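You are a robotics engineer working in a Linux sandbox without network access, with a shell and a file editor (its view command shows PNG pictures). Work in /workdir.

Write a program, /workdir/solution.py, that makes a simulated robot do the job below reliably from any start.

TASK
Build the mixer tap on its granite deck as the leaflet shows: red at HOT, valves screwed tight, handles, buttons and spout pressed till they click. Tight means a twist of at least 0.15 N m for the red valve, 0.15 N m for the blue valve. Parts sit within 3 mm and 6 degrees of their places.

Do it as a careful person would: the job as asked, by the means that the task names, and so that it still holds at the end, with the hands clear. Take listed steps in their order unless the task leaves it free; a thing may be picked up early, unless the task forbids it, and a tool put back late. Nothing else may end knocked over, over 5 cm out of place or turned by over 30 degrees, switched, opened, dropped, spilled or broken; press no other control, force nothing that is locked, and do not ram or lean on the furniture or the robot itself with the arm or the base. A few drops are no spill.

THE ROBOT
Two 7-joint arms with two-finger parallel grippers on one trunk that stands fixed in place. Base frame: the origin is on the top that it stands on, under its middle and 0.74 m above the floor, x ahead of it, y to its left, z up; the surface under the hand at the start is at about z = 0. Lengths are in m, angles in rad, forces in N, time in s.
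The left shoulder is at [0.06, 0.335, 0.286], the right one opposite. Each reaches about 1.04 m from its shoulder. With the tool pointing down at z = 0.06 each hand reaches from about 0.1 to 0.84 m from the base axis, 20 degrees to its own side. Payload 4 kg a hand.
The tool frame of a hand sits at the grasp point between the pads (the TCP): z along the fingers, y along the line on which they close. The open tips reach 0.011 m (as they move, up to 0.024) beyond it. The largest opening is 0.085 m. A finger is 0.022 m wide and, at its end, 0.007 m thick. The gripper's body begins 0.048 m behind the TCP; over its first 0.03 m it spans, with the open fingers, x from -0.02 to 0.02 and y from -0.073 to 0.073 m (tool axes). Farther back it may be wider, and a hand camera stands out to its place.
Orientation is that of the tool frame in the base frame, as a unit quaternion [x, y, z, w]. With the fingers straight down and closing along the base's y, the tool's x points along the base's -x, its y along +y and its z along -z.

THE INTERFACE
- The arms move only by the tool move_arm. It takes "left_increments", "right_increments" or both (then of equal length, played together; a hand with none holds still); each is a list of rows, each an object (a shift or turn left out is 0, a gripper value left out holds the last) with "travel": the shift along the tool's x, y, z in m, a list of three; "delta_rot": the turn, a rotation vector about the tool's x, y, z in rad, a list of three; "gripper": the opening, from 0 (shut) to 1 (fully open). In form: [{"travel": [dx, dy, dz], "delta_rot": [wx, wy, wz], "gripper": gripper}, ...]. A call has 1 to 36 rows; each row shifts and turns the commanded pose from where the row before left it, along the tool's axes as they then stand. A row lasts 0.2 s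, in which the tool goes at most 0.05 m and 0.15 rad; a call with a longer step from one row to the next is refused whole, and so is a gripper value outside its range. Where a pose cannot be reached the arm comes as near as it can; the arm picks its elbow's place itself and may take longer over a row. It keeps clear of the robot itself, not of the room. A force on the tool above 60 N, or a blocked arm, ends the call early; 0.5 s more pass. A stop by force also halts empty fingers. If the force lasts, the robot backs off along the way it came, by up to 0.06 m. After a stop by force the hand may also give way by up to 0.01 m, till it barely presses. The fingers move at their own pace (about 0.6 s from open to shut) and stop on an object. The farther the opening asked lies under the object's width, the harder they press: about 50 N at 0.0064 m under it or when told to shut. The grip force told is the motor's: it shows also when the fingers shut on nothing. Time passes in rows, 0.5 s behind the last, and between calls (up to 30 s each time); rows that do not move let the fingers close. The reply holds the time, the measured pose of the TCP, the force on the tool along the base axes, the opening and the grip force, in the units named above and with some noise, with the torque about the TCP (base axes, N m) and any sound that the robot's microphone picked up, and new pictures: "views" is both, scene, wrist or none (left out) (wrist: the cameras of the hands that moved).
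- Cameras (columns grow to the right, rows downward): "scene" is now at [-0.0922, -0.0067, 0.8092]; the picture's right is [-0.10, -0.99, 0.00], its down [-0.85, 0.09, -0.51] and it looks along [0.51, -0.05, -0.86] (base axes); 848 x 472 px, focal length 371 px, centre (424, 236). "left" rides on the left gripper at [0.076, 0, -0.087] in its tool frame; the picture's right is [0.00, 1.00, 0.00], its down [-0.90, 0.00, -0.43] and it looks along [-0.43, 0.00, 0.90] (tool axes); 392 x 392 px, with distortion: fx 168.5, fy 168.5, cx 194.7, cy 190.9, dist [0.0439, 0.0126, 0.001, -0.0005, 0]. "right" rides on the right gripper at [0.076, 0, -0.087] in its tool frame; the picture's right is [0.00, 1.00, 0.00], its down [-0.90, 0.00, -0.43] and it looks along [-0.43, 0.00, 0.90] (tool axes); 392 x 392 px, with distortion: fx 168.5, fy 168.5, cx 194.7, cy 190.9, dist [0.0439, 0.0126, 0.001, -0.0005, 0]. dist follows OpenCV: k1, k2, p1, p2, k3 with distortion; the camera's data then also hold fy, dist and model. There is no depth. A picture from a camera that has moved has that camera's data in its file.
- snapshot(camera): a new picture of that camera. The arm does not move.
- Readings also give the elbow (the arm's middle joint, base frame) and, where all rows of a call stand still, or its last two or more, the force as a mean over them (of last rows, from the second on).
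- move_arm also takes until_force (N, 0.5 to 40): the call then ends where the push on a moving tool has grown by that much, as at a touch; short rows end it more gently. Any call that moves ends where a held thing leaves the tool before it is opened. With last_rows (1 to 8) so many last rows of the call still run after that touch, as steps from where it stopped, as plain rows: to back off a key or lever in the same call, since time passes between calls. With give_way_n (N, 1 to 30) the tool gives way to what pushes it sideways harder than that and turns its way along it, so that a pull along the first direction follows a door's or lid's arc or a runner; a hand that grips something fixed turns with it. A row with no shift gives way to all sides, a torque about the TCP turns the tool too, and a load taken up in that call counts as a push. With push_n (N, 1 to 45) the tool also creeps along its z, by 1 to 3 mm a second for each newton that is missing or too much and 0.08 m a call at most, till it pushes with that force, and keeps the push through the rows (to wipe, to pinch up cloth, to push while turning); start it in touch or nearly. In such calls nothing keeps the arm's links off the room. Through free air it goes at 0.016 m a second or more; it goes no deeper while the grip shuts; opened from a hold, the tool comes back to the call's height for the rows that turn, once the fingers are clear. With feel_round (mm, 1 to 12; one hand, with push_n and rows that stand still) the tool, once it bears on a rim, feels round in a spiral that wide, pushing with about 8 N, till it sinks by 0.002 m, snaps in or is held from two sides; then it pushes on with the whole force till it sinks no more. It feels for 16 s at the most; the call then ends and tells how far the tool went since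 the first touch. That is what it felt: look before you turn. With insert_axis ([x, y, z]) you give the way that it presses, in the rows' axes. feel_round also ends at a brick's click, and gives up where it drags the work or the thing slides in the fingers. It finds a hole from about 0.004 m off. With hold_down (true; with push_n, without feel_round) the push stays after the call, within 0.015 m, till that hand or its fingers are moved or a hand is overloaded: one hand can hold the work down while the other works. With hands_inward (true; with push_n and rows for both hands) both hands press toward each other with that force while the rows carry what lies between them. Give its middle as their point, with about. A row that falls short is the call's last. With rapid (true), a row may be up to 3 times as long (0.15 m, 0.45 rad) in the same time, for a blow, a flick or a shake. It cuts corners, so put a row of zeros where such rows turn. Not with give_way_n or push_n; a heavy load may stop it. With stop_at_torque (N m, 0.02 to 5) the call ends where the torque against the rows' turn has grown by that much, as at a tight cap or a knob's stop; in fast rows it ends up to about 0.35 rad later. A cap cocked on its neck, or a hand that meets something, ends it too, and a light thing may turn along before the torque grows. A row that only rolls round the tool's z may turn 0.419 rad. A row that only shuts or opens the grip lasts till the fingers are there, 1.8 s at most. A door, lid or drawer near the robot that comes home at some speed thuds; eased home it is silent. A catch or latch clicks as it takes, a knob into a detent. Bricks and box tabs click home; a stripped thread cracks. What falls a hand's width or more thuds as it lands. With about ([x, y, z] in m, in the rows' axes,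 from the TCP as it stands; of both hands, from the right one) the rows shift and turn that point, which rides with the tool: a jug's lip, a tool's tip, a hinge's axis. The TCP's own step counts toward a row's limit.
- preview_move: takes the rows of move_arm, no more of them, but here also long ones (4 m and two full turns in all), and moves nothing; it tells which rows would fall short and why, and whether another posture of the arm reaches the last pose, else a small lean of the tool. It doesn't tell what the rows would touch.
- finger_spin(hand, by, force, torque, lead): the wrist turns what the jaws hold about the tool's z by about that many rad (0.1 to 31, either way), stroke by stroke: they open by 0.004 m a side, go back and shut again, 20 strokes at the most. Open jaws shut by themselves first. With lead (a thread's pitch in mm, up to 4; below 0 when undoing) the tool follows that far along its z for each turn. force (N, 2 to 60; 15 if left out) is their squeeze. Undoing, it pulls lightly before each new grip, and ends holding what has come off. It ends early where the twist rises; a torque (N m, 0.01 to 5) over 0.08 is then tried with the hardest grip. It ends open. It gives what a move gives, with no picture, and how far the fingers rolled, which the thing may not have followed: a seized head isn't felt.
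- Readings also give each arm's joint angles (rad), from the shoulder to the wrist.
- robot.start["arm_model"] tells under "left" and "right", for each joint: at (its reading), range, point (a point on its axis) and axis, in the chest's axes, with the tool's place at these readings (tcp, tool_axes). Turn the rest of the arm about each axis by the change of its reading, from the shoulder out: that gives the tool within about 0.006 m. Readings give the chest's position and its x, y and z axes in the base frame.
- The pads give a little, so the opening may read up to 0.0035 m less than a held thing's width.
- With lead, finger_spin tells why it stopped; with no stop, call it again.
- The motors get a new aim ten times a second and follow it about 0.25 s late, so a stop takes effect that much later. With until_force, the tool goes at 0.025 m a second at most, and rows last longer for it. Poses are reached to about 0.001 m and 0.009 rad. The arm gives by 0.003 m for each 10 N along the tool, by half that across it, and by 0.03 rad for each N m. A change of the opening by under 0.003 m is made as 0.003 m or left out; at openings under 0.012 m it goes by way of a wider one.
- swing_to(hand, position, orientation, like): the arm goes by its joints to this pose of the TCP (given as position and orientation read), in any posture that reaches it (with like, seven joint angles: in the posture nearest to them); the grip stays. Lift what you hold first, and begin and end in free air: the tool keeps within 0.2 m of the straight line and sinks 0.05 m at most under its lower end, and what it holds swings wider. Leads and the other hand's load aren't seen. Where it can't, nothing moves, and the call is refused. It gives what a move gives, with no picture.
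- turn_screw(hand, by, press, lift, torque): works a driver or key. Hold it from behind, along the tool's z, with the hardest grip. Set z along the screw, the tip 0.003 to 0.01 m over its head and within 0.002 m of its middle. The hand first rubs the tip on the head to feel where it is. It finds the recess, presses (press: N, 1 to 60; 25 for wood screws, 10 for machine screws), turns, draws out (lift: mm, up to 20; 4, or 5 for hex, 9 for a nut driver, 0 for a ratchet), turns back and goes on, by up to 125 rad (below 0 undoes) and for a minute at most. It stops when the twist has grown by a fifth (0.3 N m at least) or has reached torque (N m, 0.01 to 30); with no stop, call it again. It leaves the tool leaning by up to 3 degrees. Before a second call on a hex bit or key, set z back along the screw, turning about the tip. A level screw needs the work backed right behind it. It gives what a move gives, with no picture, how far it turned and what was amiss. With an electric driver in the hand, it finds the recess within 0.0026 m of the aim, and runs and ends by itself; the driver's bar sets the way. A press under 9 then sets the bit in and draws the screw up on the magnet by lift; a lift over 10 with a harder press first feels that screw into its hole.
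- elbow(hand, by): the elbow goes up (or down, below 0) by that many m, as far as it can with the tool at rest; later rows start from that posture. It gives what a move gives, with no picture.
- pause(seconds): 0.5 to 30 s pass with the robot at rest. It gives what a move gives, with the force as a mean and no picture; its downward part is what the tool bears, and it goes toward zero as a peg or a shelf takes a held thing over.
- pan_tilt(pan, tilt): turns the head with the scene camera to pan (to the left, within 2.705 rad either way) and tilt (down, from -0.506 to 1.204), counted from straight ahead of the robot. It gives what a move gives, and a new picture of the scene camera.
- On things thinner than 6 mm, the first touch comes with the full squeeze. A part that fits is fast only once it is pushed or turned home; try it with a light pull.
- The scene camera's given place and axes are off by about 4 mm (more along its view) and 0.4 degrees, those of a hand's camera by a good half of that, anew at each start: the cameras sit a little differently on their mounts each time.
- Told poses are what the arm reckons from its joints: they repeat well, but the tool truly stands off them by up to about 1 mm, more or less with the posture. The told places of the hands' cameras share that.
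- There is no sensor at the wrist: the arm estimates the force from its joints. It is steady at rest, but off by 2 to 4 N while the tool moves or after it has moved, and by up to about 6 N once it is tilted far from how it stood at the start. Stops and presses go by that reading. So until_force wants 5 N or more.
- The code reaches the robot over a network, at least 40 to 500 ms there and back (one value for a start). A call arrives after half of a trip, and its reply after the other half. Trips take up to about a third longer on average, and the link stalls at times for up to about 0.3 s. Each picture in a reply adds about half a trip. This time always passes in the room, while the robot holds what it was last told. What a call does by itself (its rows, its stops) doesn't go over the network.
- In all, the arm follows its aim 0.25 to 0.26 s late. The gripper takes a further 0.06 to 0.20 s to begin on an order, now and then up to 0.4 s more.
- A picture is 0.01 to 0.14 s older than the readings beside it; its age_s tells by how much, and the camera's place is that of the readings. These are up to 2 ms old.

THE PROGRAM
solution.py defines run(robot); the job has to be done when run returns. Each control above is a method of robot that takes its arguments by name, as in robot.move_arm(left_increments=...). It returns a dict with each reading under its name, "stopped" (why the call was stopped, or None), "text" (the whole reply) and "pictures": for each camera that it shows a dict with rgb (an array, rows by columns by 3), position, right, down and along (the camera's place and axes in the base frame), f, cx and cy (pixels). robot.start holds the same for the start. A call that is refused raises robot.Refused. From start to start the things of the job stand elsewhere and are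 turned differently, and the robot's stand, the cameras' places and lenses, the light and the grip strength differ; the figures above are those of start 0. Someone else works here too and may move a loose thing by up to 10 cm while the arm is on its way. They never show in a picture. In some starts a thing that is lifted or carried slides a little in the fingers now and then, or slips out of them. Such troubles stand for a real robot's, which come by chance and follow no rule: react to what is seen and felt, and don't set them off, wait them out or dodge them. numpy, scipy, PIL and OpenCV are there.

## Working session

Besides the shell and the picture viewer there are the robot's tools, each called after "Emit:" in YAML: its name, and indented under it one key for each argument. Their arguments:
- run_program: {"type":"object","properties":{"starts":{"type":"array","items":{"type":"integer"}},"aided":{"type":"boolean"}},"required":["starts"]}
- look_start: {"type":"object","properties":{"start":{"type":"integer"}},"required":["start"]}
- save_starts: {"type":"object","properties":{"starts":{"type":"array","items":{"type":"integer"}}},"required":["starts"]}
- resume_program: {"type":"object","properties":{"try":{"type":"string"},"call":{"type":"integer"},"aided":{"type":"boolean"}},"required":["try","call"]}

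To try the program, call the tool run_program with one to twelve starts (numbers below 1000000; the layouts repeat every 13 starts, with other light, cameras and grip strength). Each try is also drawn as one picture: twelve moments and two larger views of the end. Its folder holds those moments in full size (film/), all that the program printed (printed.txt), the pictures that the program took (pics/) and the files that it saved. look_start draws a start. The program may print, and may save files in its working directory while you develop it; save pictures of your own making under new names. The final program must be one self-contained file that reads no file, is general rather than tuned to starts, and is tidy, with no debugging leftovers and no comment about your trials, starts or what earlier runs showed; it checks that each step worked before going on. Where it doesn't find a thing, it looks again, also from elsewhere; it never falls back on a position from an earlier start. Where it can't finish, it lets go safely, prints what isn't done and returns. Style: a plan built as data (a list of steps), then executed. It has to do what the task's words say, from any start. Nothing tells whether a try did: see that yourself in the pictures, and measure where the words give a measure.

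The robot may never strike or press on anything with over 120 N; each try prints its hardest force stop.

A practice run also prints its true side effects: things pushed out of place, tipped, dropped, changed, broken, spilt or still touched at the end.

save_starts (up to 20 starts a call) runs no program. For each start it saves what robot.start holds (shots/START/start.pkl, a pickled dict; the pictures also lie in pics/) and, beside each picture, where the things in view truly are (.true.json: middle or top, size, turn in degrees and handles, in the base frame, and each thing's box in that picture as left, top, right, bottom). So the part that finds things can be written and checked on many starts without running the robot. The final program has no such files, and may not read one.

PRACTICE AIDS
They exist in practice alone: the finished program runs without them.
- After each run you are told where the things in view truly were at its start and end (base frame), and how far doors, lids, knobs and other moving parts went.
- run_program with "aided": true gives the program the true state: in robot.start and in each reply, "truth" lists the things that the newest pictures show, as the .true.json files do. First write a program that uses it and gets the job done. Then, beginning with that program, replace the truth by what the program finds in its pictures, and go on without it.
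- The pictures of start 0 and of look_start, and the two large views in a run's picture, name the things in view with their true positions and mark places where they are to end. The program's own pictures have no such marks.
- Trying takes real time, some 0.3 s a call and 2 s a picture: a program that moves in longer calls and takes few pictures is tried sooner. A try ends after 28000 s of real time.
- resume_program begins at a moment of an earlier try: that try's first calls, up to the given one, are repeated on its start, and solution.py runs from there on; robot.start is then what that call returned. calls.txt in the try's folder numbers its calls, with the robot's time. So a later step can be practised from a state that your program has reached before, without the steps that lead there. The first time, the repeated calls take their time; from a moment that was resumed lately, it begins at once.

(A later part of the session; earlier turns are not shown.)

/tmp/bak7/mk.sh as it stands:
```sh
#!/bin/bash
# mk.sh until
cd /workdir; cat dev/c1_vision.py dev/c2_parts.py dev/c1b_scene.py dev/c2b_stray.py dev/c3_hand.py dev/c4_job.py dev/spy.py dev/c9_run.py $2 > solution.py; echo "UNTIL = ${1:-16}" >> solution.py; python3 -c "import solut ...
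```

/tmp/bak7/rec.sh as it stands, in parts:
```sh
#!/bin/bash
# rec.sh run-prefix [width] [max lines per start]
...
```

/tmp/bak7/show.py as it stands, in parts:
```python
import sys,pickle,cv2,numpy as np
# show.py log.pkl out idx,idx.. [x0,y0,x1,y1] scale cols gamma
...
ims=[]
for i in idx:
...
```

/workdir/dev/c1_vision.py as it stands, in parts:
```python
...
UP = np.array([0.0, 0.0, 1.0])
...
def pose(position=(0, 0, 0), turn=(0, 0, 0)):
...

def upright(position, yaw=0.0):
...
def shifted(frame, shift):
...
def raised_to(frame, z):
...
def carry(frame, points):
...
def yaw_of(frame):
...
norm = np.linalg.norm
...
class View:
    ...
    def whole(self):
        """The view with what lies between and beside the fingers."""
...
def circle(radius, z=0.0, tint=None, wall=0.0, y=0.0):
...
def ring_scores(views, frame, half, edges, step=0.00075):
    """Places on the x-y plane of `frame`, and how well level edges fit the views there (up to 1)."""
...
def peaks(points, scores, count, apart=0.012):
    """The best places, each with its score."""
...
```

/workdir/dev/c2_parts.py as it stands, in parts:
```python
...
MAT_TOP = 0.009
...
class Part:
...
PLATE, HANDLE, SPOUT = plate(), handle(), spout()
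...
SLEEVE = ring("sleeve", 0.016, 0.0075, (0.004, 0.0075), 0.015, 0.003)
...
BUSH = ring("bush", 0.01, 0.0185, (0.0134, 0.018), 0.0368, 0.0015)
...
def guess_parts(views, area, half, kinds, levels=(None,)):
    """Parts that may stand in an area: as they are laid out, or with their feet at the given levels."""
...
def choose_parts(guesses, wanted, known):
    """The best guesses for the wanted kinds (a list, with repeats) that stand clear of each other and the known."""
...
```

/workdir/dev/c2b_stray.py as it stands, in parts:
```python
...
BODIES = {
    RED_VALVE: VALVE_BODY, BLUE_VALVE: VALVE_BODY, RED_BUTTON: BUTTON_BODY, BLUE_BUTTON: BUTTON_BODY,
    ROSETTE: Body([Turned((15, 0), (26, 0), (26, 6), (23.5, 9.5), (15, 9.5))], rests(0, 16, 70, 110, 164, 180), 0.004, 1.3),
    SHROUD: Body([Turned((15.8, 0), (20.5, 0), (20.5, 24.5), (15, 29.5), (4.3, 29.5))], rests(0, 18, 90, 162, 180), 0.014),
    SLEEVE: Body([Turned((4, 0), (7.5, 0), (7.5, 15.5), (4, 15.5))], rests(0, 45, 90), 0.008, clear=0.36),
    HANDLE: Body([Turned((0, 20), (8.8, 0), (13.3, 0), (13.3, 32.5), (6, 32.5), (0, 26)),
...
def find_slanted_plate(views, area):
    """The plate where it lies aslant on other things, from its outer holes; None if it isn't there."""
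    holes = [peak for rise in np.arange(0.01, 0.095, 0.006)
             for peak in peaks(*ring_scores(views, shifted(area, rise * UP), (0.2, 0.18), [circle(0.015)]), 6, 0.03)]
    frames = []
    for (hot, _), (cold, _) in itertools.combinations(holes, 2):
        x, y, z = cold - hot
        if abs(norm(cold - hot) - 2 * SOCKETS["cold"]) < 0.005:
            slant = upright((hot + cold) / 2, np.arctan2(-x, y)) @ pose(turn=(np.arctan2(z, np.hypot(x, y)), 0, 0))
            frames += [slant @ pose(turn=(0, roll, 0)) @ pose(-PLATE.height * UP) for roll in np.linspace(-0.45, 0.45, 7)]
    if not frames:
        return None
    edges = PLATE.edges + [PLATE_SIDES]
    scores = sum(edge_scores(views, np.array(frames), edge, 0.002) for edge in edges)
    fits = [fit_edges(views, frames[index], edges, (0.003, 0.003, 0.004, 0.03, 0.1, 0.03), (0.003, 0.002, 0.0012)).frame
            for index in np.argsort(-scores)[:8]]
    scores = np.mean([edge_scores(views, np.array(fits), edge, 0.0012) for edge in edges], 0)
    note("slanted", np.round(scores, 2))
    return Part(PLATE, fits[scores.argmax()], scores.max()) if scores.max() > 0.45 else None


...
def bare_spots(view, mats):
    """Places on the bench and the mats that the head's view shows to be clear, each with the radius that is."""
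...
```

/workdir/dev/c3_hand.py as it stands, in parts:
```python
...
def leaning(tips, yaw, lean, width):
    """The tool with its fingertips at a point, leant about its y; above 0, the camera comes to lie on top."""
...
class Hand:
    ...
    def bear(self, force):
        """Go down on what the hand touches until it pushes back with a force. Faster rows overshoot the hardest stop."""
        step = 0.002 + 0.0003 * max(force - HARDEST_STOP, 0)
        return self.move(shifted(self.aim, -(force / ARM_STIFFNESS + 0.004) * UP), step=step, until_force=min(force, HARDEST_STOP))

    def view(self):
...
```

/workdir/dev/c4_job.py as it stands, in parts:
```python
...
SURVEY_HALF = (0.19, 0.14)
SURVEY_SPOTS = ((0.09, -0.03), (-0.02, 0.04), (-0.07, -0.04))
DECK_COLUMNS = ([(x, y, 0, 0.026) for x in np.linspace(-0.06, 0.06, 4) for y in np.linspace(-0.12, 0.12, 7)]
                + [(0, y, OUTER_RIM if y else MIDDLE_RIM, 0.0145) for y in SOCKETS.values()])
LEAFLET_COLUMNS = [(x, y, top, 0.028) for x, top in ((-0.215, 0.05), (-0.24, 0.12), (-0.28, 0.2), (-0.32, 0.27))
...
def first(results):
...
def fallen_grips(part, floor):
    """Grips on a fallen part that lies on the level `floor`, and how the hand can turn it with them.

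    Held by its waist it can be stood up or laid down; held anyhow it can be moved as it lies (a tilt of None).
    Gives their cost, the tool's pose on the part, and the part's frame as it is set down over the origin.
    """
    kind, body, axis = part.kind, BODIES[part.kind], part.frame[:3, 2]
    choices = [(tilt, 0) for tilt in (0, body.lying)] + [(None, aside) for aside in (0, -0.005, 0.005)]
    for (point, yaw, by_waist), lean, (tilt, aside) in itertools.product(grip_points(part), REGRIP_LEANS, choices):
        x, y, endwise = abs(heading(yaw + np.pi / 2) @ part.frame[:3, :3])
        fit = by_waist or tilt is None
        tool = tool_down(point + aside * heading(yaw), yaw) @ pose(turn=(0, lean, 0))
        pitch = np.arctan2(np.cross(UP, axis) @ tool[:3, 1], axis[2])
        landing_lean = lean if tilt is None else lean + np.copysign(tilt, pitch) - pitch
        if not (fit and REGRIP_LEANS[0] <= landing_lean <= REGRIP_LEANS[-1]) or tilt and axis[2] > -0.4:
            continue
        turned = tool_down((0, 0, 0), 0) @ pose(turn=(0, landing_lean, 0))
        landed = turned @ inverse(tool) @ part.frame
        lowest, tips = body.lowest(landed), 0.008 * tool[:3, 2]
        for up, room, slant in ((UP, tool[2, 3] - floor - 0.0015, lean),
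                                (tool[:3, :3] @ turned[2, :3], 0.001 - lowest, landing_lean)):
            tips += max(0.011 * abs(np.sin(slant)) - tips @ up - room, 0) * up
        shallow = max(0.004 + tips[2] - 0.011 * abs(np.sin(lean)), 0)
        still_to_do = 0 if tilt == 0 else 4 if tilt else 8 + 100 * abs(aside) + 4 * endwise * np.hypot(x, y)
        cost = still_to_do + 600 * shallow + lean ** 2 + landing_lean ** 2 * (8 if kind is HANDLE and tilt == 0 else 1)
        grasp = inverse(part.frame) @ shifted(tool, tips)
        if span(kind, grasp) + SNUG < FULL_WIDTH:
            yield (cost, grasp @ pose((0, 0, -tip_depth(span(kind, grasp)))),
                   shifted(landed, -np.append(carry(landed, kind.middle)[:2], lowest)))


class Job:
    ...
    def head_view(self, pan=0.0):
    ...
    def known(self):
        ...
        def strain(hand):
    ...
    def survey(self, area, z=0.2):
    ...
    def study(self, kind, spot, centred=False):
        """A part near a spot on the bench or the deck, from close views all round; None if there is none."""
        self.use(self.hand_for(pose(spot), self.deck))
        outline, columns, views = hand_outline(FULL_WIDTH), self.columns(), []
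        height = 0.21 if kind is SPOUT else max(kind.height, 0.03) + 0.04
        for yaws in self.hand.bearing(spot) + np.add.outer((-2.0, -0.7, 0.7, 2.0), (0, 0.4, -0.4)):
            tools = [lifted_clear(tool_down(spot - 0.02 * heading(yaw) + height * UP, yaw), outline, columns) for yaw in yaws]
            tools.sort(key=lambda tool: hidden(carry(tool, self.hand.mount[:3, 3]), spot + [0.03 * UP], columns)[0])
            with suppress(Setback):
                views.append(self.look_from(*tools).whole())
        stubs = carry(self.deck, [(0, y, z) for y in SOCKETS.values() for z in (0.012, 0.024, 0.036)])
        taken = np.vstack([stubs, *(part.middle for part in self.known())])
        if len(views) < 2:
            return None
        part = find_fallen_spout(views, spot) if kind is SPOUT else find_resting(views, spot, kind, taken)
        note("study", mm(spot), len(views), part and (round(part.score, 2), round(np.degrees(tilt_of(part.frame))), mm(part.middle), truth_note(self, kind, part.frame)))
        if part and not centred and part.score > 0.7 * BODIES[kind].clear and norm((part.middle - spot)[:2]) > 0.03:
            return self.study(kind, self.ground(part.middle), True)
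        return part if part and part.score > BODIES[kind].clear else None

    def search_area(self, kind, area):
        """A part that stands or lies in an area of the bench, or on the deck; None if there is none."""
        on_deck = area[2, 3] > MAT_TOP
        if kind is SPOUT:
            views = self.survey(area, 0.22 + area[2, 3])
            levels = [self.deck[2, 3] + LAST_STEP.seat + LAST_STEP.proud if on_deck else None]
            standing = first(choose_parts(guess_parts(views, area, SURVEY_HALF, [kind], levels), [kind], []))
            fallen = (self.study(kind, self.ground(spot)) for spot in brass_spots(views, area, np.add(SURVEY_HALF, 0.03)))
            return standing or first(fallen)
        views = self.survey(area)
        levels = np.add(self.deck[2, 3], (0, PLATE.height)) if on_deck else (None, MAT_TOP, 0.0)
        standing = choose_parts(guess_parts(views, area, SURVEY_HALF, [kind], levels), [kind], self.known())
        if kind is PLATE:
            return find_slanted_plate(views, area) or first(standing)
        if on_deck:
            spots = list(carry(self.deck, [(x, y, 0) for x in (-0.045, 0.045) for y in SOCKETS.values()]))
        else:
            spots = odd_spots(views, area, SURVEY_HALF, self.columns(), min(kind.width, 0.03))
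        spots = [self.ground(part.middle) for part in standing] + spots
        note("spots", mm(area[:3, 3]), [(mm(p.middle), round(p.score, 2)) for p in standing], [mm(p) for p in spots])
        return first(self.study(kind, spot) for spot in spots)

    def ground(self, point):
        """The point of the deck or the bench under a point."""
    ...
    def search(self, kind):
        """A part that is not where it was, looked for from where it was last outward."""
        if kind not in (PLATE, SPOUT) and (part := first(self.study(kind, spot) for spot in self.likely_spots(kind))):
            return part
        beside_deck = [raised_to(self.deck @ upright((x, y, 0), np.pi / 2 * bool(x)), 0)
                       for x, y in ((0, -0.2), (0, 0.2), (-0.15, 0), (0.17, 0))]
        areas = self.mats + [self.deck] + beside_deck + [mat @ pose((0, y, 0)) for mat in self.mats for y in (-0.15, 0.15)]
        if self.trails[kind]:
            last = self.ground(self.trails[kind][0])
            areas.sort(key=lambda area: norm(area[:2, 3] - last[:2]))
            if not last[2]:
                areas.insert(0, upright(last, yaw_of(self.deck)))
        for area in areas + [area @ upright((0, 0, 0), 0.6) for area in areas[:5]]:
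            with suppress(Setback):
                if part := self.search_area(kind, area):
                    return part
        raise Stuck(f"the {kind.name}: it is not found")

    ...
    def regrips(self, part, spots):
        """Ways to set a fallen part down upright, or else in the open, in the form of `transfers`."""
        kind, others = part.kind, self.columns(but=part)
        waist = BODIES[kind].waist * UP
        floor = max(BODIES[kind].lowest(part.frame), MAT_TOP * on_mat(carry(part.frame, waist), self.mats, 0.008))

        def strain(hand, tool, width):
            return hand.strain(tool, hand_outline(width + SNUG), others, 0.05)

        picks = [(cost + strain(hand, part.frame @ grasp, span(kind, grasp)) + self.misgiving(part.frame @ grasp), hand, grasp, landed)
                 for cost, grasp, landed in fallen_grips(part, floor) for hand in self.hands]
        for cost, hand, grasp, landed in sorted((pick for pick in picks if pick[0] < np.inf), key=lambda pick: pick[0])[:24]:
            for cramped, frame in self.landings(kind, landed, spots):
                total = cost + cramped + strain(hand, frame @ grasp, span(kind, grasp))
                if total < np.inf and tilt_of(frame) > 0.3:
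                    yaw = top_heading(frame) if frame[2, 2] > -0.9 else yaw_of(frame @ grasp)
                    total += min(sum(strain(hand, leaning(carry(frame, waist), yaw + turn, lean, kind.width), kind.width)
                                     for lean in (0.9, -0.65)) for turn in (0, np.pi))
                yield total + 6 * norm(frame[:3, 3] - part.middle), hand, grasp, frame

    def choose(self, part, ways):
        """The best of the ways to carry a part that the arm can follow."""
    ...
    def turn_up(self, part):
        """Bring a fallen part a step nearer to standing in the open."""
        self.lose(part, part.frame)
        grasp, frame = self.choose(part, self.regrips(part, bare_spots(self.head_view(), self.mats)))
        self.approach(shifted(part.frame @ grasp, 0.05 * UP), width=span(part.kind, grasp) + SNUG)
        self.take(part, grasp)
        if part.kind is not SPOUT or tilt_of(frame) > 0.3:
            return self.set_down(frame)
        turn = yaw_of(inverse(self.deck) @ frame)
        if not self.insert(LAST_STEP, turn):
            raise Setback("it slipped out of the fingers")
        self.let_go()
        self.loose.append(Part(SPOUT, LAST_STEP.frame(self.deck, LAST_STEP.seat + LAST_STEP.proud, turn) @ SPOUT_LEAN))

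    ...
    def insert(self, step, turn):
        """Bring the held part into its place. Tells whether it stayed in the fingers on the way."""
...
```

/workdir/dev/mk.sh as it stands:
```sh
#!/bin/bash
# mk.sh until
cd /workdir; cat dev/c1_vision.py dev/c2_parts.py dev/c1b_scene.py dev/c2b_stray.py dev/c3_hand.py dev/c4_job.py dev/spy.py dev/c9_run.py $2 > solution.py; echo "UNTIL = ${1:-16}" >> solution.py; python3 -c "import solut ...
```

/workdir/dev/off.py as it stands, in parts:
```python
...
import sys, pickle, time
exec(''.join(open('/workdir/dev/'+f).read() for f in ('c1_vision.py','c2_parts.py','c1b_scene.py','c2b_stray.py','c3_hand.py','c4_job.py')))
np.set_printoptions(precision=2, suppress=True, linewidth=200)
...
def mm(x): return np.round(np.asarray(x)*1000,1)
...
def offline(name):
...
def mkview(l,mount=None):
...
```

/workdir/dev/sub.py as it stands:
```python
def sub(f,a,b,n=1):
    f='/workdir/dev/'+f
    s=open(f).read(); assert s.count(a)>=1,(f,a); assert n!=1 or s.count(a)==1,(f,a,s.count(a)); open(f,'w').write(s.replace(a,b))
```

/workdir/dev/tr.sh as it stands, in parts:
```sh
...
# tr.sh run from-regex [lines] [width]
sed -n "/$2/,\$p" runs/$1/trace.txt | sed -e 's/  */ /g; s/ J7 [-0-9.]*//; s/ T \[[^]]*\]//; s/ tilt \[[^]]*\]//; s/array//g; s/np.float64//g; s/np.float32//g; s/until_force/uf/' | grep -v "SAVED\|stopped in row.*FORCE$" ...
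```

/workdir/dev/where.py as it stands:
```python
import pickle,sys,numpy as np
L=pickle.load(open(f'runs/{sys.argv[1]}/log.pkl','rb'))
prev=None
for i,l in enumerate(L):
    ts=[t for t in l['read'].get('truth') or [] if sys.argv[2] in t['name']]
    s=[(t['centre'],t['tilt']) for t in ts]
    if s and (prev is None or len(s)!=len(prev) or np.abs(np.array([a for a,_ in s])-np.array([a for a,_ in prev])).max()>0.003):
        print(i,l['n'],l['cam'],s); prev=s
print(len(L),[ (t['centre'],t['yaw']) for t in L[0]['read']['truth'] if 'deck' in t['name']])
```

View /workdir/v/k79a.png

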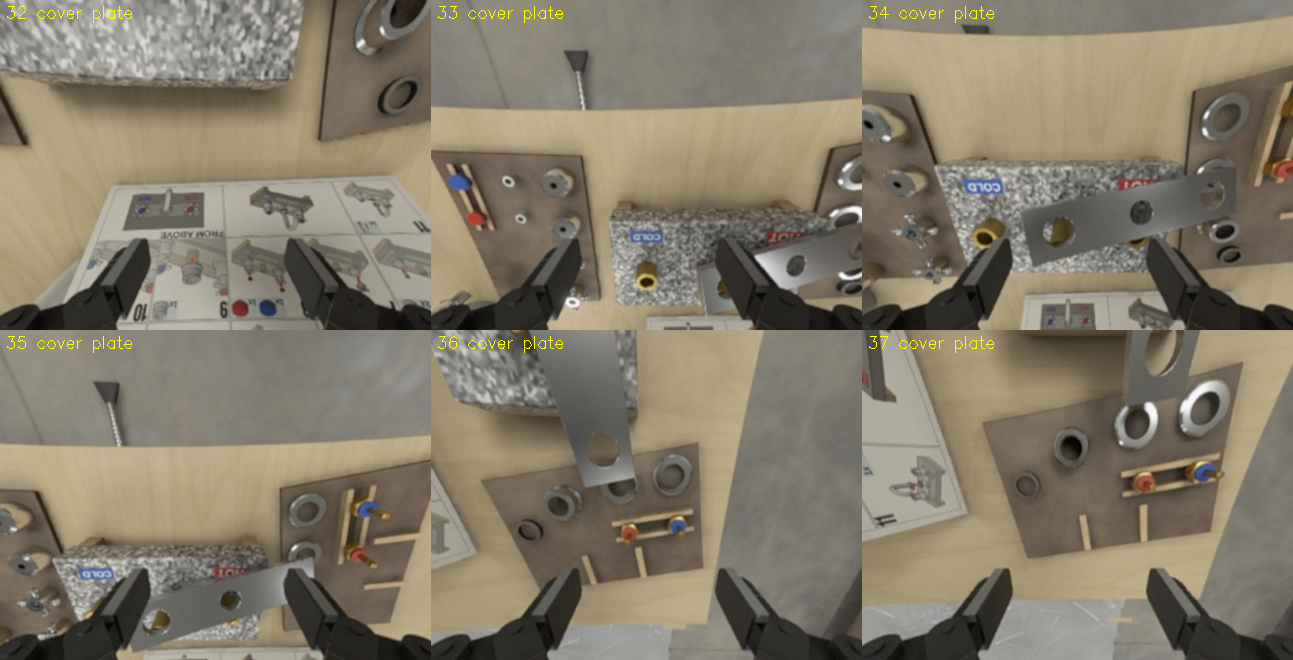

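```bash
cd /workdir; grep -n "pic\|slanted" runs/034_start79/trace.txt | sed -n 17,30p | awk '{print $1, ($1~/slanted/)?$0:$NF}' | tr '\n' ' '; python3 dev/show.py runs/034_start79/log.pkl v/k79b.png 21,22,23,24,25,26 0,0,392,300 1.1 3; sed -n '/^class View/,/^def /p' dev/c1_vision.py | head -80; sed -n '/^def ring_scores/,/^def fit_edges/p' dev/c1_vision.py | head -70
```

```text
23:37 pic16 28:40 pic17 30:41 pic18 40:48 pic19 42:50 pic20 56:59 pic21 57:61 pic22 58:63 pic23 59:slanted 59:slanted [0.2 0.2 0.2 0.2 0.2 0.1 0.2 0.2] 60:65 pic24 61:67 pic25 62:69 pic26 63:slanted 63:slanted [0.2 0.2 0.2 0.2 0.2 0.2 0.2 0.2] 64:71 pic27 class View:
    """A picture, the pose of its camera and, for a hand's camera, that of the tool."""

    def __init__(self, picture, frame, tool=None, clear_below=CLEAR_BELOW):
        self.picture, self.frame, self.tool, self.clear_below = picture, frame, tool, clear_below
        self.eye = frame[:3, 3]
        self.rgb = np.asarray(picture["rgb"], np.float32)

    def with_mount(self, mount):
        return View(self.picture, self.tool @ mount, self.tool)

    def moved(self, change):
        return View(self.picture, change @ self.frame, change @ self.tool)

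    def whole(self):
        """The view with what lies between and beside the fingers."""
        return View(self.picture, self.frame, self.tool, 0.7)

    def project(self, points):
        lens = self.picture
        local = (points - self.eye) @ self.frame[:3, :3]
        depth = np.maximum(local[..., 2], 1e-3)
        x, y = local[..., 0] / depth, local[..., 1] / depth
        k1, k2, p1, p2, k3 = lens.get("dist", np.zeros(5))
        r2 = np.minimum(x * x + y * y, 4.0)
        gain = 1 + r2 * (k1 + r2 * (k2 + r2 * k3))
        across = x * gain + 2 * p1 * x * y + p2 * (r2 + 2 * x * x)
        down = y * gain + p1 * (r2 + 2 * y * y) + 2 * p2 * x * y
        return np.stack([lens["f"] * across + lens["cx"], lens.get("fy", lens["f"]) * down + lens["cy"]], -1)

    def sample(self, points):
        """The colours at a 2-d array of points, and whether each point is in sight."""
        pixels = self.project(points).astype(np.float32)
        column, row = pixels[..., 0], pixels[..., 1]
        rows, columns = self.rgb.shape[:2]
        if self.tool is not None:
            rows = min(rows, self.picture["cy"] + self.clear_below * self.picture["f"])
        seen = (column > 2) & (column < columns - 3) & (row > 2) & (row < rows - 3)
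        return cv2.remap(self.rgb, column, row, cv2.INTER_CUBIC, borderMode=cv2.BORDER_REPLICATE), seen


def grid(frame, half_x, half_y, step):
def ring_scores(views, frame, half, edges, step=0.00075):
    """Places on the x-y plane of `frame`, and how well level edges fit the views there (up to 1)."""
    scores = 0
    for edge in edges:
        points = grid(shifted(frame, edge.points[0, 2] * UP), *half, step)
        fields, sights = zip(*(edge_field(view, points, edge.tint) for view in views))
        field = np.sum(fields, 0) / np.maximum(np.sum(sights, 0), min(len(views), 1.5))
        cells = np.round(edge.points[:, :2] / step).astype(int)
        size = abs(cells).max()
        kernel = np.zeros((2 * size + 1, 2 * size + 1), complex)
        np.add.at(kernel, tuple((size - cells).T), (edge.across @ (1, -1j, 0)) ** (2 if edge.tint is None else 1))
        scores = scores + fftconvolve(field, kernel, "same").real / len(cells) / len(edges)
    return grid(frame, *half, step), scores


def edge_scores(views, frames, edge, slack):
    """For each of a stack of frames: how clearly the views show an edge there, within `slack` (up to 1)."""
    turns, places = frames[:, :3, :3], frames[:, None, :3, 3]
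    total = count = 0
    for view in views:
        eyes = (view.eye - places) @ turns
        points, across, _ = edge.seen_from(eyes)
        along = unit(np.cross(across, eyes - points))
        around = [(points + slack * way) @ turns.transpose(0, 2, 1) + places for way in (across, along, -across, -along)]
        colours, seen = map(np.array, zip(*map(view.sample, around)))
        shades, seen = np.sqrt(np.maximum(colours, 0)), seen.all(0)
        over, beside = np.mean((shades[:2] - shades[2:]) ** 2, -1)
        total += np.sum(seen * (over - beside) / (over + beside + 0.3), 1)
        count += seen.sum(1)
    return total / np.maximum(count, min(len(views), 2) * seen.shape[1])


def best_turn(views, frame, edge, period, slack=0.0012):
    """The frame turned about its z so that the edge fits the views best, and how well it does."""
    yaws = np.arange(0, period, slack / norm(edge.points[:, :2], axis=1).max())
    frames = np.array([frame @ upright((0, 0, 0), yaw) for yaw in yaws])
    scores = edge_scores(views, frames, edge, slack)
    return frames[scores.argmax()], scores.max()


def edge_field(view, points, tint):
    """The way across the edges at a grid of points, as complex numbers that are long where an edge is clear."""
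    colours, seen = view.sample(points)
    shades = blur(np.sqrt(np.maximum(colours, 0)), 0.8)
    if tint is None:
        slope = np.gradient(shades, axis=0) + 1j * np.gradient(shades, axis=1)
        return seen * np.mean(slope ** 2, 2) / (np.mean(abs(slope) ** 2, 2) + 0.1 ** 2), seen
    slope = np.gradient(shades @ tint, axis=0) + 1j * np.gradient(shades @ tint, axis=1)
    return seen * slope / np.hypot(abs(slope), 0.15), seen


def peaks(points, scores, count, apart=0.012):
    """The best places, each with its score."""
    scores = scores.copy()
    for _ in range(count):
        best = np.unravel_index(scores.argmax(), scores.shape)
        yield points[best], scores[best]
        scores[norm(points - points[best], axis=-1) < apart] = -1


# ----------------------------------------------------------------------------------------------
# The deck. Its frame lies on the granite under the middle stub: x to the labels, y to COLD.
# ----------------------------------------------------------------------------------------------

DECK_TOP = 0.073
DECK_HALF = (0.08, 0.14)
SOCKETS = {"hot": -0.09, "middle": 0.0, "cold": 0.09}
OUTER_RIM, MIDDLE_RIM = 0.0265, 0.0495  # the sockets' heights
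GRAIN_STEP = 0.0006
```

View /workdir/v/k79b.png

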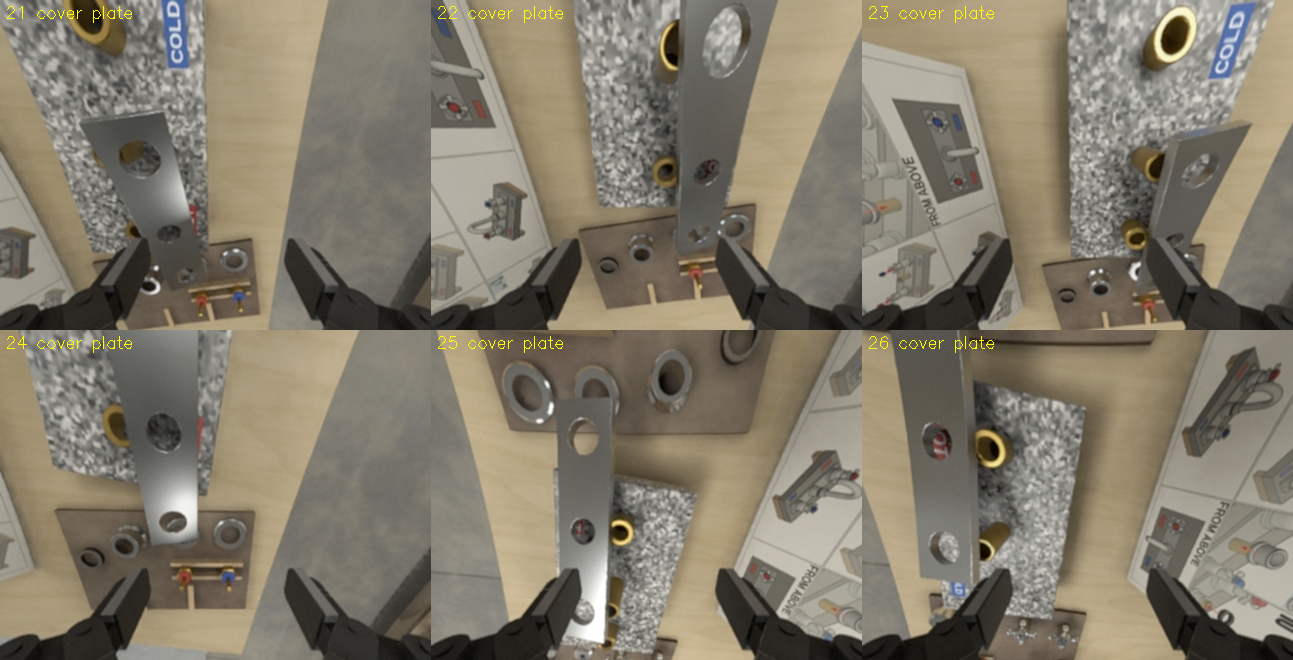

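```bash
cd /workdir; sed -n '/===== sleeve (hot)/,$p' runs/034_start81/trace.txt | grep "^study\|^plan\|^SETB\|^dropped\|^new" | head -9 | sed -e 's/  */ /g; s/array//g; s/np.float64//g'| cut -c1-170; echo; sed -n '/===== blue button/,$p' runs/034_start82/trace.txt | grep "^study\|^plan\|^SETB\|^dropped\|^new" | sed -e 's/  */ /g; s/array//g; s/np.float64//g'| cut -c1-150 | sed -n '1,3p;8,30p'; python3 dev/where.py 034_start82 "blue button"
```

```text
plan right cost 0.15 lean 0.0 0.0 to tilt 0 [ 505. -216.1 123.3] room 18.3
SETBACK it slipped out of the fingers
study [413. 13.5 0. ] 4 ((0.24), 90, ([393.4, -23.5, 45.3]), 'TRUE [ 38.2 123.8 32.4] yaw -13 tilt 90')
study [349.8 170.4 0. ] 4 ((0.13), 108, ([403.3, 194.7, 45.9]), 'TRUE [ -8.6 29.1 116.8] yaw 22 tilt 0')
new [([273., -63., 0.])]
study [273. -63. 0.] 4 ((0.67), 90, ([272.2, -64.4, 6.4]), 'TRUE [-0.6 0.4 -0.1] yaw -2 tilt 90')
plan right cost 10.37 lean -0.13 -0.13 to tilt 90 [ 68. 161.1 7.5] room 2.7
study [ 72.5 167.8 0. ] 4 ((0.57), 87, ([ 72.2, 167.7, 6.8]), 'TRUE [-0.2 -0.3 -0.2] yaw 0 tilt 90')
SETBACK no hand can carry the sleeve

plan left cost 0.01 lean 0.0 -0.0 to tilt 0 [362.5 -39.1 149.3] room 73.1
dropped 8
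SETBACK it is not in its place
study [407. 223.3 0. ] 4 ((0.0), 92, ([362.8, 212.5, 39.3]), 'TRUE [ 35. -60.6 -173.4] yaw 34 tilt 20')
study [339.1 32.4 0. ] 4 ((0.47), 29, ([342.2, 28.8, 9.9]), 'TRUE [ 0.7 0.8 -0.6] yaw -29 tilt 20')
plan right cost 22.34 lean -0.13 -0.6 to tilt 0 [309. 84. 9.] room -8.7
SETBACK the hand met something on its way down
study [342.2 28.8 0. ] 4 ((0.38), 30, ([343.1, 28.4, 8.2]), 'TRUE [-0.9 0.3 0.4] yaw -29 tilt 20')
plan right cost 27.14 lean -0.13 -0.6 to tilt 0 [285. 54. 9.] room -10.4
SETBACK the hand met something on its way down
study [343.1 28.4 0. ] 4 ((0.39), 30, ([342.6, 28.6, 9. ]), 'TRUE [-0.2 0.5 -0. ] yaw -15 tilt 20')
plan left cost 31.84 lean 0.46 0.46 to tilt 30 [341. 135.5 11.7] room -7.4
SETBACK the hand met something on its way down
study [342.6 28.6 0. ] 4 ((0.27), 180, ([343.2, 29.4, 14.5]), 'TRUE [ 0.2 -0.4 5.5] yaw 9 tilt 20')
new [([ 834., -282., 0.])]
study [ 834. -282. 0.] 4 ((0.0), 91, ([ 847.9, -281.7, 18.1]), 'TRUE [ 7.9 -579.6 124.4] yaw -37 tilt 20')
study [343.7 28.7 0. ] 4 ((0.38), 30, ([342.6, 29.3, 9.4]), 'TRUE [ 0.6 0.3 -0.1] yaw -13 tilt 20')
plan right cost 32.26 lean -0.37 -0.37 to tilt 30 [342.5 130. 11.7] room -9.4
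SETBACK the hand met something on its way down
study [342.6 29.3 0. ] 4 ((0.33), 29, ([343.1, 28.5, 8.7]), 'TRUE [-0.5 0.2 0.1] yaw -27 tilt 20')
plan right cost 33.62 lean -0.68 -0.68 to tilt 29 [335.6 133.9 11.6] room -9.2
SETBACK the hand met something on its way down
study [343.1 28.5 0. ] 4 ((0.38), 29, ([342.8, 28.7, 8.9]), 'TRUE [-0.2 0.3 0. ] yaw -13 tilt 20')
plan left cost 33.52 lean 0.23 0.23 to tilt 29 [340.9 135.4 11.6] room -7.4
SETBACK the hand met something on its way down
study [342.8 28.7 0. ] 4 ((0.28), 180, ([342.7, 29. , 12.8]), 'TRUE [-0.3 0. 3.8] yaw 9 tilt 20')
0 5 scene [([0.291, 0.221, 0.018], 0)]
167 610 left [([0.343, 0.029, 0.009], 20)]
292 [([0.429, -0.1, 0.062], 137.0)]
```

```bash
cd /workdir; sed -n '/===== blue button/,$p' runs/034_start82/trace.txt | grep -B4 "hand met something" | sed -e 's/  */ /g; s/ J7 [-0-9.]*//; s/ T \[[^]]*\]//; s/until_force/uf/' | grep "uf" | cut -c1-170 | head -8;  sed -n '/===== blue button/,$p' runs/034_start82/trace.txt | grep -B4 "^study \[342.2" | grep -o "pic[0-9]*" | head -4 | tr '\n' ' '; python3 dev/show.py runs/034_start82/log.pkl v/k82a.png 171,172,173,174 60,60,330,300 1.4 4
```

```text
674 1408.1 R 4 {'uf': 12} [342.3 30.4 94.6] yaw -46.5 tilt [ 96.6 -93.6] F [-1.7, 0.4, 1.2] w 0.0336 0.3 
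689 1444.1 R 4 {'uf': 12} [342.8 29.6 94.7] yaw -48.1 tilt [ 95.2 -95. ] F [-0.1, -1.4, 0.4] w 0.0343 0.6 
706 1480.6 L 10 {'uf': 10} [335.3 37.7 88.9] yaw 128.8 tilt [ 295.2 -367.2] F [0.0, 1.9, -1.0] w 0.0347 0.0 
748 1570.1 R 10 {'uf': 10} [340.1 41.2 90. ] yaw -59.5 tilt [ 210.2 -315.4] F [-2.9, 1.2, 2.8] w 0.0339 0.0 
765 1607.2 R 10 {'uf': 10} [334.5 41.9 84. ] yaw -54.3 tilt [ 399.7 -550.5] F [-1.6, 1.1, 1.8] w 0.0343 0.4 
782 1645.1 L 11 {'uf': 10} [334.8 29.2 91.2] yaw 151.6 tilt [ 211.5 -135. ] F [1.3, 2.6, 0.9] w 0.0479 0.0 
824 1734.4 R 10 {'uf': 10} [333.4 34.7 89.6] yaw -33.8 tilt [ 310.1 -209.1] F [-2.6, 0.8, -0.9] w 0.0339 0.1 
839 1769.7 R 4 {'uf': 12} [343. 30.3 94.6] yaw -49.8 tilt [ 93. -98.2] F [-0.4, 1.4, -0.2] w 0.0343 0.2 
pic194 pic195 pic196 pic197 
```

View /workdir/v/k82a.png

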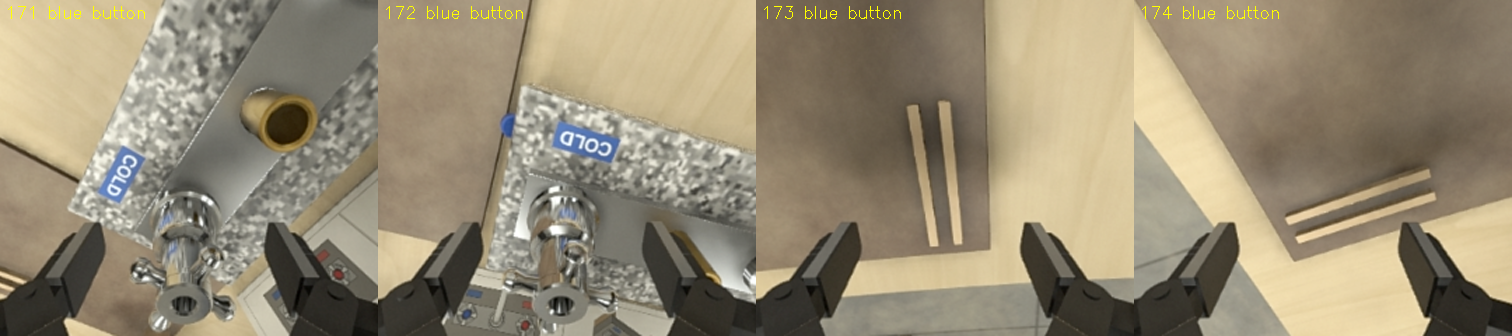

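```bash
cd /workdir; cat > dev/ed2.py <<'E'
import sys; sys.path.insert(0,'/workdir/dev')
from sub import sub
J,S='c4_job.py','c2b_stray.py'
sub(S,'''    holes = [peak for rise in np.arange(0.01, 0.095, 0.006)
             for peak in peaks(*ring_scores(views, shifted(area, rise * UP), (0.2, 0.18), [circle(0.015)]), 6, 0.03)]''','''    holes = [peak for z in np.arange(0.01, 0.165, 0.006)
             for peak in peaks(*ring_scores(views, raised_to(area, z), (0.22, 0.22), [circle(0.015)], 0.001), 8, 0.03)]''')
sub(J,'''        views = self.survey(area)
        levels = np.add(self.deck[2, 3], (0, PLATE.height)) if on_deck else (None, MAT_TOP, 0.0)
        standing = choose_parts(guess_parts(views, area, SURVEY_HALF, [kind], levels), [kind], self.known())
        if kind is PLATE:
            return find_slanted_plate(views, area) or first(standing)
''','''        if kind is PLATE:
            views = self.survey(area, 0.22 + area[2, 3])
            level = guess_parts(views, area, SURVEY_HALF, [kind], (area[2, 3],) if on_deck else (None, MAT_TOP, 0.0))
            return find_slanted_plate(views, area) or first(choose_parts(level, [kind], self.known()))
        views = self.survey(area)
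        levels = np.add(self.deck[2, 3], (0, PLATE.height)) if on_deck else (None, MAT_TOP, 0.0)
        standing = choose_parts(guess_parts(views, area, SURVEY_HALF, [kind], levels), [kind], self.known())
''')
sub(J,'''        if part and not centred and part.score > 0.7 * BODIES[kind].clear and norm((part.middle - spot)[:2]) > 0.03:
            return self.study(kind, self.ground(part.middle), True)
        return part if part and part.score > BODIES[kind].clear else None
''','''        clear = BODIES[kind].clear
        if part and not centred and part.score > 0.7 * clear and norm((part.middle - spot)[:2]) > 0.03:
            return self.study(kind, self.ground(part.middle), True) or (part if part.score > 1.3 * clear else None)
        return part if part and part.score > clear else None
''')
sub(J,'''DECK_COLUMNS = ([(x, y, 0, 0.026) for x in np.linspace(-0.06, 0.06, 4) for y in np.linspace(-0.12, 0.12, 7)]
''','''DECK_COLUMNS = ([(x, y, 0, 0.028) for x in np.linspace(-0.04, 0.04, 3) for y in np.linspace(-0.1, 0.1, 6)]
                + [(x, y, 0, 0.0125) for x in np.linspace(-0.07, 0.07, 8) for y in np.linspace(-0.13, 0.13, 14)
                   if abs(x) > 0.06 or abs(y) > 0.12]
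''')
sub(J,"for aside in (0, -0.005, 0.005)]","for aside in (0, -0.005, 0.005, -0.01, 0.01)]")
sub(J,"8 + 100 * abs(aside) + 4 * endwise","8 + (aside / 0.006) ** 2 + 4 * endwise")
sub(J,'''                    total += min(sum(strain(hand, leaning(carry(frame, waist), yaw + turn, lean, kind.width), kind.width)
                                     for lean in (0.9, -0.65)) for turn in (0, np.pi))
''','''                    total += 2 * min(strain(hand, leaning(carry(frame, waist), yaw + turn, lean, kind.width), kind.width)
                                     for turn, lean in ((0, 0.9), (np.pi, -0.75)))
''')
sub(J,'''        grasp, frame = self.choose(part, self.regrips(part, bare_spots(self.head_view(), self.mats)))
''','''        robot = [np.zeros(3)] + [hand.shoulder for hand in self.hands]
        spots = [(spot, room) for spot, room in bare_spots(self.head_view(), self.mats)
                 if norm((robot - spot)[:, :2], axis=1).min() > 0.25]
        ways = list(self.regrips(part, spots))
        if part.kind in (SLEEVE, BUSH):  # their two ends are alike
            flip = pose(part.kind.height * UP, (np.pi, 0, 0))
            ways += [(cost, hand, flip @ grasp, frame @ flip)
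                     for cost, hand, grasp, frame in self.regrips(Part(part.kind, part.frame @ flip), spots)]
        grasp, frame = self.choose(part, ways)
''')
E
python3 dev/ed2.py; dev/mk.sh 16; cat > dev/t_79.py <<'E'
from off import *
import glob
def test(run,sets):
    name=sorted(glob.glob(f'/workdir/state/{run}_*.pkl'))[0].split('/')[-1][:-4]
    job = offline(name)
    L=pickle.load(open(f'/workdir/runs/{run}/log.pkl','rb'))
    mounts={h.side:h.mount for h in job.hands}
    for idx in sets:
        views=[mkview(L[i],mounts[L[i]['cam']]) for i in idx]
        T=[t for i in idx for t in L[i]['read']['truth'] if 'plate' in t['name']]
        c=np.mean([v.eye for v in views],0)
        t=time.time()
        for vs in (views,[v.whole() for v in views]):
            part=find_slanted_plate(vs,upright(c,yaw_of(job.deck)))
            print(run,idx,T and T[0]['centre'],part and (mm(part.middle),round(part.score,2)),round(time.time()-t))
note=lambda *a:None
test('034_start79',[(21,22,23),(24,25,26),(33,34,35),(36,37,38)])
test('032_start70',[(30,31,32)])
E
cd dev; python3 t_79.py; grep -n SAVED ../runs/034_start80/trace.txt | tail -1;  grep -n SAVED ../runs/034_start81/trace.txt | tail -1;  grep -n SAVED ../runs/034_start82/trace.txt | tail -1;  grep -n SAVED ../runs/034_start79/trace.txt | tail -1
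```

```text
slanted [0.2  0.21 0.2  0.17 0.18 0.19 0.2  0.19]
034_start79 (21, 22, 23) [0.527, -0.211, 0.101] None 5
slanted [0.2  0.19 0.2  0.18 0.19 0.17 0.19 0.23]
034_start79 (21, 22, 23) [0.527, -0.211, 0.101] None 10
slanted [0.57 0.57 0.43 0.59 0.57 0.43 0.46 0.57]
034_start79 (24, 25, 26) [0.527, -0.211, 0.101] (array([ 526.7, -211.1,  100. ]), np.float64(0.59)) 4
slanted [0.62 0.62 0.62 0.62 0.62 0.62 0.62 0.62]
034_start79 (24, 25, 26) [0.527, -0.211, 0.101] (array([ 527. , -211. ,  100.4]), np.float64(0.62)) 9
slanted [0.13 0.11 0.15 0.15 0.14 0.16 0.14 0.14]
034_start79 (33, 34, 35) [0.527, -0.211, 0.101] None 5
slanted [0.44 0.44 0.44 0.43 0.44 0.43 0.44 0.44]
034_start79 (33, 34, 35) [0.527, -0.211, 0.101] None 10
slanted [0.22 0.22 0.23 0.2  0.22 0.22 0.2  0.21]
034_start79 (36, 37, 38) [0.527, -0.211, 0.101] None 7
slanted [0.22 0.22 0.23 0.2  0.22 0.22 0.2  0.21]
034_start79 (36, 37, 38) [0.527, -0.211, 0.101] None 13
slanted [0.69 0.69 0.69 0.69 0.69 0.69 0.69 0.69]
032_start70 (30, 31, 32) [0.483, -0.178, 0.035] (array([ 482.6, -176.9,   34.3]), np.float64(0.69)) 6
slanted [0.68 0.68 0.68 0.68 0.68 0.68 0.68 0.68]
032_start70 (30, 31, 32) [0.483, -0.178, 0.035] (array([ 482.6, -176.9,   34.3]), np.float64(0.68)) 13
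779:SAVED at call 587
353:SAVED at call 255
731:SAVED at call 599
25:SAVED at call 37
```

```bash
cd /workdir; python3 - <<'E'
import sys; sys.path.insert(0,'/workdir/dev')
from sub import sub
J='c4_job.py'
sub(J,'''            views = self.survey(area, 0.22 + area[2, 3])
            level =''','''            views = [view.whole() for view in self.survey(area, 0.22 + area[2, 3])]
            level =''')
sub(J,"            if not last[2]:\n","            if not last[2] or kind in (PLATE, SPOUT):\n")
E
dev/mk.sh 1 dev/x7.py
```

```text
(no output)
```

Emit:
resume_program:
  try: "034_start79"
  call: 37
  aided: true

```text
start 79: the program ran to its end; ended at 188 s after 53 calls; force stops 0; side effects: none; picture: runs/035_start79/film.png
truly, at the start (base frame, m): granite tap deck middle [0.441, -0.174, 0.062], turned 134.0 degrees; cover plate middle [0.712, -0.401, 0.022], turned -126.0 degrees; flat rosette middle [0.673, -0.233, 0.014], turned 144.0 degrees; bell shroud middle [0.374, 0.062, 0.024], turned 133.0 degrees; spline sleeve middle [0.327, 0.112, 0.017], turned 133.0 degrees; flat rosette middle [0.628, -0.294, 0.014], turned 144.0 degrees; bell shroud middle [0.323, 0.014, 0.024], turned 133.0 degrees; spline sleeve middle [0.283, 0.071, 0.017], turned 133.0 degrees; tall spout collar middle [0.589, -0.366, 0.024], turned 144.0 degrees; spout bush middle [0.575, -0.443, 0.014], turned 144.0 degrees; red valve middle [0.683, -0.33, 0.04], turned 144.0 degrees; cross handle middle [0.263, -0.031, 0.026], turned 133.0 degrees; red button middle [0.239, 0.118, 0.018], turned 133.0 degrees; blue valve middle [0.725, -0.274, 0.04], turned 144.0 degrees; cross handle middle [0.205, -0.087, 0.026], turned 133.0 degrees; blue button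 middle [0.28, 0.157, 0.018], turned 133.0 degrees
truly, at the end (base frame, m): granite tap deck middle [0.441, -0.174, 0.062], turned 134.0 degrees; cover plate middle [0.441, -0.173, 0.078], turned 134.0 degrees; flat rosette middle [0.673, -0.233, 0.014], turned 144.0 degrees; bell shroud middle [0.374, 0.062, 0.024], turned 133.0 degrees; spline sleeve middle [0.327, 0.112, 0.017], turned 133.0 degrees; flat rosette middle [0.628, -0.294, 0.014], turned 144.0 degrees; bell shroud middle [0.323, 0.014, 0.024], turned 133.0 degrees; spline sleeve middle [0.283, 0.071, 0.017], turned 133.0 degrees; tall spout collar middle [0.589, -0.366, 0.024], turned 144.0 degrees; spout bush middle [0.575, -0.443, 0.014], turned 144.0 degrees; red valve middle [0.683, -0.33, 0.04], turned 144.0 degrees; cross handle middle [0.263, -0.031, 0.026], turned 133.0 degrees; red button middle [0.239, 0.118, 0.018], turned 133.0 degrees; blue valve middle [0.725, -0.274, 0.04], turned 144.0 degrees; cross handle middle [0.205, -0.087, 0.026], turned 133.0 degrees; blue button middle [0.28, 0.157, 0.018], turned 133.0 degrees
resumed /workdir/state/034_start79_37.npy 0.0002645751311064719
```

```bash
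cd /workdir; dev/rec.sh 035 300 | grep -v "^$"; dev/mk.sh 16 dev/x7.py
```

```text
#### runs/035_start79/trace.txt 0 snaps
coverplate: !it is not in its place P(r c4.67 l0.01,0 t0)
```

Emit:
resume_program:
  try: "034_start80"
  call: 587
  aided: true

```text
start 80: the program ran to its end; ended at 1822 s after 239 calls; force stops 0; side effects: none; picture: runs/036_start80/film.png
truly, at the start (base frame, m): granite tap deck middle [0.459, 0.005, 0.062], turned 69.0 degrees; cover plate middle [0.445, -0.396, 0.022], turned 173.0 degrees; flat rosette middle [0.572, -0.28, 0.014], turned 83.0 degrees; bell shroud middle [0.565, 0.217, 0.024], turned 90.0 degrees; spline sleeve middle [0.565, 0.285, 0.017], turned 90.0 degrees; flat rosette middle [0.498, -0.271, 0.014], turned 83.0 degrees; bell shroud middle [0.495, 0.217, 0.024], turned 90.0 degrees; spline sleeve middle [0.505, 0.285, 0.017], turned 90.0 degrees; tall spout collar middle [0.415, -0.272, 0.024], turned 83.0 degrees; spout bush middle [0.341, -0.298, 0.014], turned 83.0 degrees; red valve middle [0.493, -0.337, 0.04], turned 83.0 degrees; cross handle middle [0.42, 0.225, 0.026], turned 90.0 degrees; red button middle [0.505, 0.35, 0.018], turned 90.0 degrees; blue valve middle [0.562, -0.345, 0.04], turned 83.0 degrees; cross handle middle [0.34, 0.225, 0.026], turned 90.0 degrees; blue button middle [0.562, 0.35, 0.018], turned 90.0 degrees
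truly, at the end (base frame, m): granite tap deck middle [0.459, 0.005, 0.062], turned 69.0 degrees; cover plate middle [0.459, 0.004, 0.078], turned -112.0 degrees; flat rosette middle [0.426, -0.079, 0.088], turned 130.0 degrees; bell shroud middle [0.427, -0.08, 0.108], turned -20.0 degrees; flat rosette middle [0.493, 0.089, 0.088], turned 130.0 degrees; bell shroud middle [0.493, 0.089, 0.108], turned -20.0 degrees; tall spout collar middle [0.46, 0.005, 0.098], turned -69.0 degrees; spout bush middle [0.459, 0.004, 0.118], turned 150.0 degrees; cross handle middle [0.426, -0.079, 0.14], turned 68.0 degrees; red button middle [0.426, -0.079, 0.159], turned -21.0 degrees; cross handle middle [0.492, 0.089, 0.14], turned 69.0 degrees; blue button middle [0.492, 0.089, 0.159], turned 9.0 degrees; swan neck spout middle [0.439, 0.177, 0.048], turned 88.0 degrees; valve board middle [0.453, -0.332, 0.012], turned 83.0 degrees
resumed /workdir/state/034_start80_587.npy 0.0002828427124745879
tion.py", line 1833, in next_part
    self.recover(missing)
    ~~~~~~~~~~~~^^^^^^^^^
  File "solution.py", line 1637, in recover
    part = self.search(kind)
  File "solution.py", line 1633, in search
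    raise Stuck(f"the {kind.name}: it is not found")
<run_path>.Stuck: the spout: it is not found
```

Emit:
resume_program:
  try: "034_start82"
  call: 599
  aided: true

```text
start 82: the program ran to its end; ended at 1753 s after 263 calls; force stops 0; side effects: none; picture: runs/037_start82/film.png
truly, at the start (base frame, m): granite tap deck middle [0.429, -0.1, 0.062], turned 137.0 degrees; cover plate middle [0.739, -0.392, 0.022], turned -135.0 degrees; flat rosette middle [0.726, -0.22, 0.014], turned 135.0 degrees; bell shroud middle [0.387, 0.129, 0.024], turned 135.0 degrees; spline sleeve middle [0.339, 0.177, 0.017], turned 135.0 degrees; flat rosette middle [0.673, -0.273, 0.014], turned 135.0 degrees; bell shroud middle [0.338, 0.079, 0.024], turned 135.0 degrees; spline sleeve middle [0.297, 0.134, 0.017], turned 135.0 degrees; tall spout collar middle [0.623, -0.339, 0.024], turned 135.0 degrees; spout bush middle [0.598, -0.413, 0.014], turned 135.0 degrees; red valve middle [0.722, -0.318, 0.04], turned 135.0 degrees; cross handle middle [0.279, 0.032, 0.026], turned 135.0 degrees; red button middle [0.251, 0.18, 0.018], turned 135.0 degrees; blue valve middle [0.771, -0.269, 0.04], turned 135.0 degrees; cross handle middle [0.223, -0.025, 0.026], turned 135.0 degrees; blue button middle [0.291, 0.221, 0.018], turned 135.0 degrees
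truly, at the end (base frame, m): granite tap deck middle [0.429, -0.1, 0.062], turned 137.0 degrees; cover plate middle [0.428, -0.1, 0.078], turned 137.0 degrees; flat rosette middle [0.496, -0.16, 0.088], turned 96.0 degrees; bell shroud middle [0.495, -0.16, 0.108], turned 47.0 degrees; flat rosette middle [0.363, -0.039, 0.088], turned 119.0 degrees; bell shroud middle [0.363, -0.039, 0.108], turned 13.0 degrees; tall spout collar middle [0.429, -0.1, 0.098], turned 132.0 degrees; spout bush middle [0.43, -0.1, 0.118], turned 137.0 degrees; cross handle middle [0.495, -0.161, 0.14], turned 138.0 degrees; red button middle [0.495, -0.161, 0.159], turned 138.0 degrees; cross handle middle [0.363, -0.039, 0.14], turned 138.0 degrees; blue button middle [0.363, -0.039, 0.159], turned -157.0 degrees; swan neck spout middle [0.458, -0.069, 0.184], turned 138.0 degrees; mixer tap leaflet middle [0.256, -0.287, 0.133], turned 136.0 degrees
resumed /workdir/state/034_start82_599.npy 0.00043588989435408305
```

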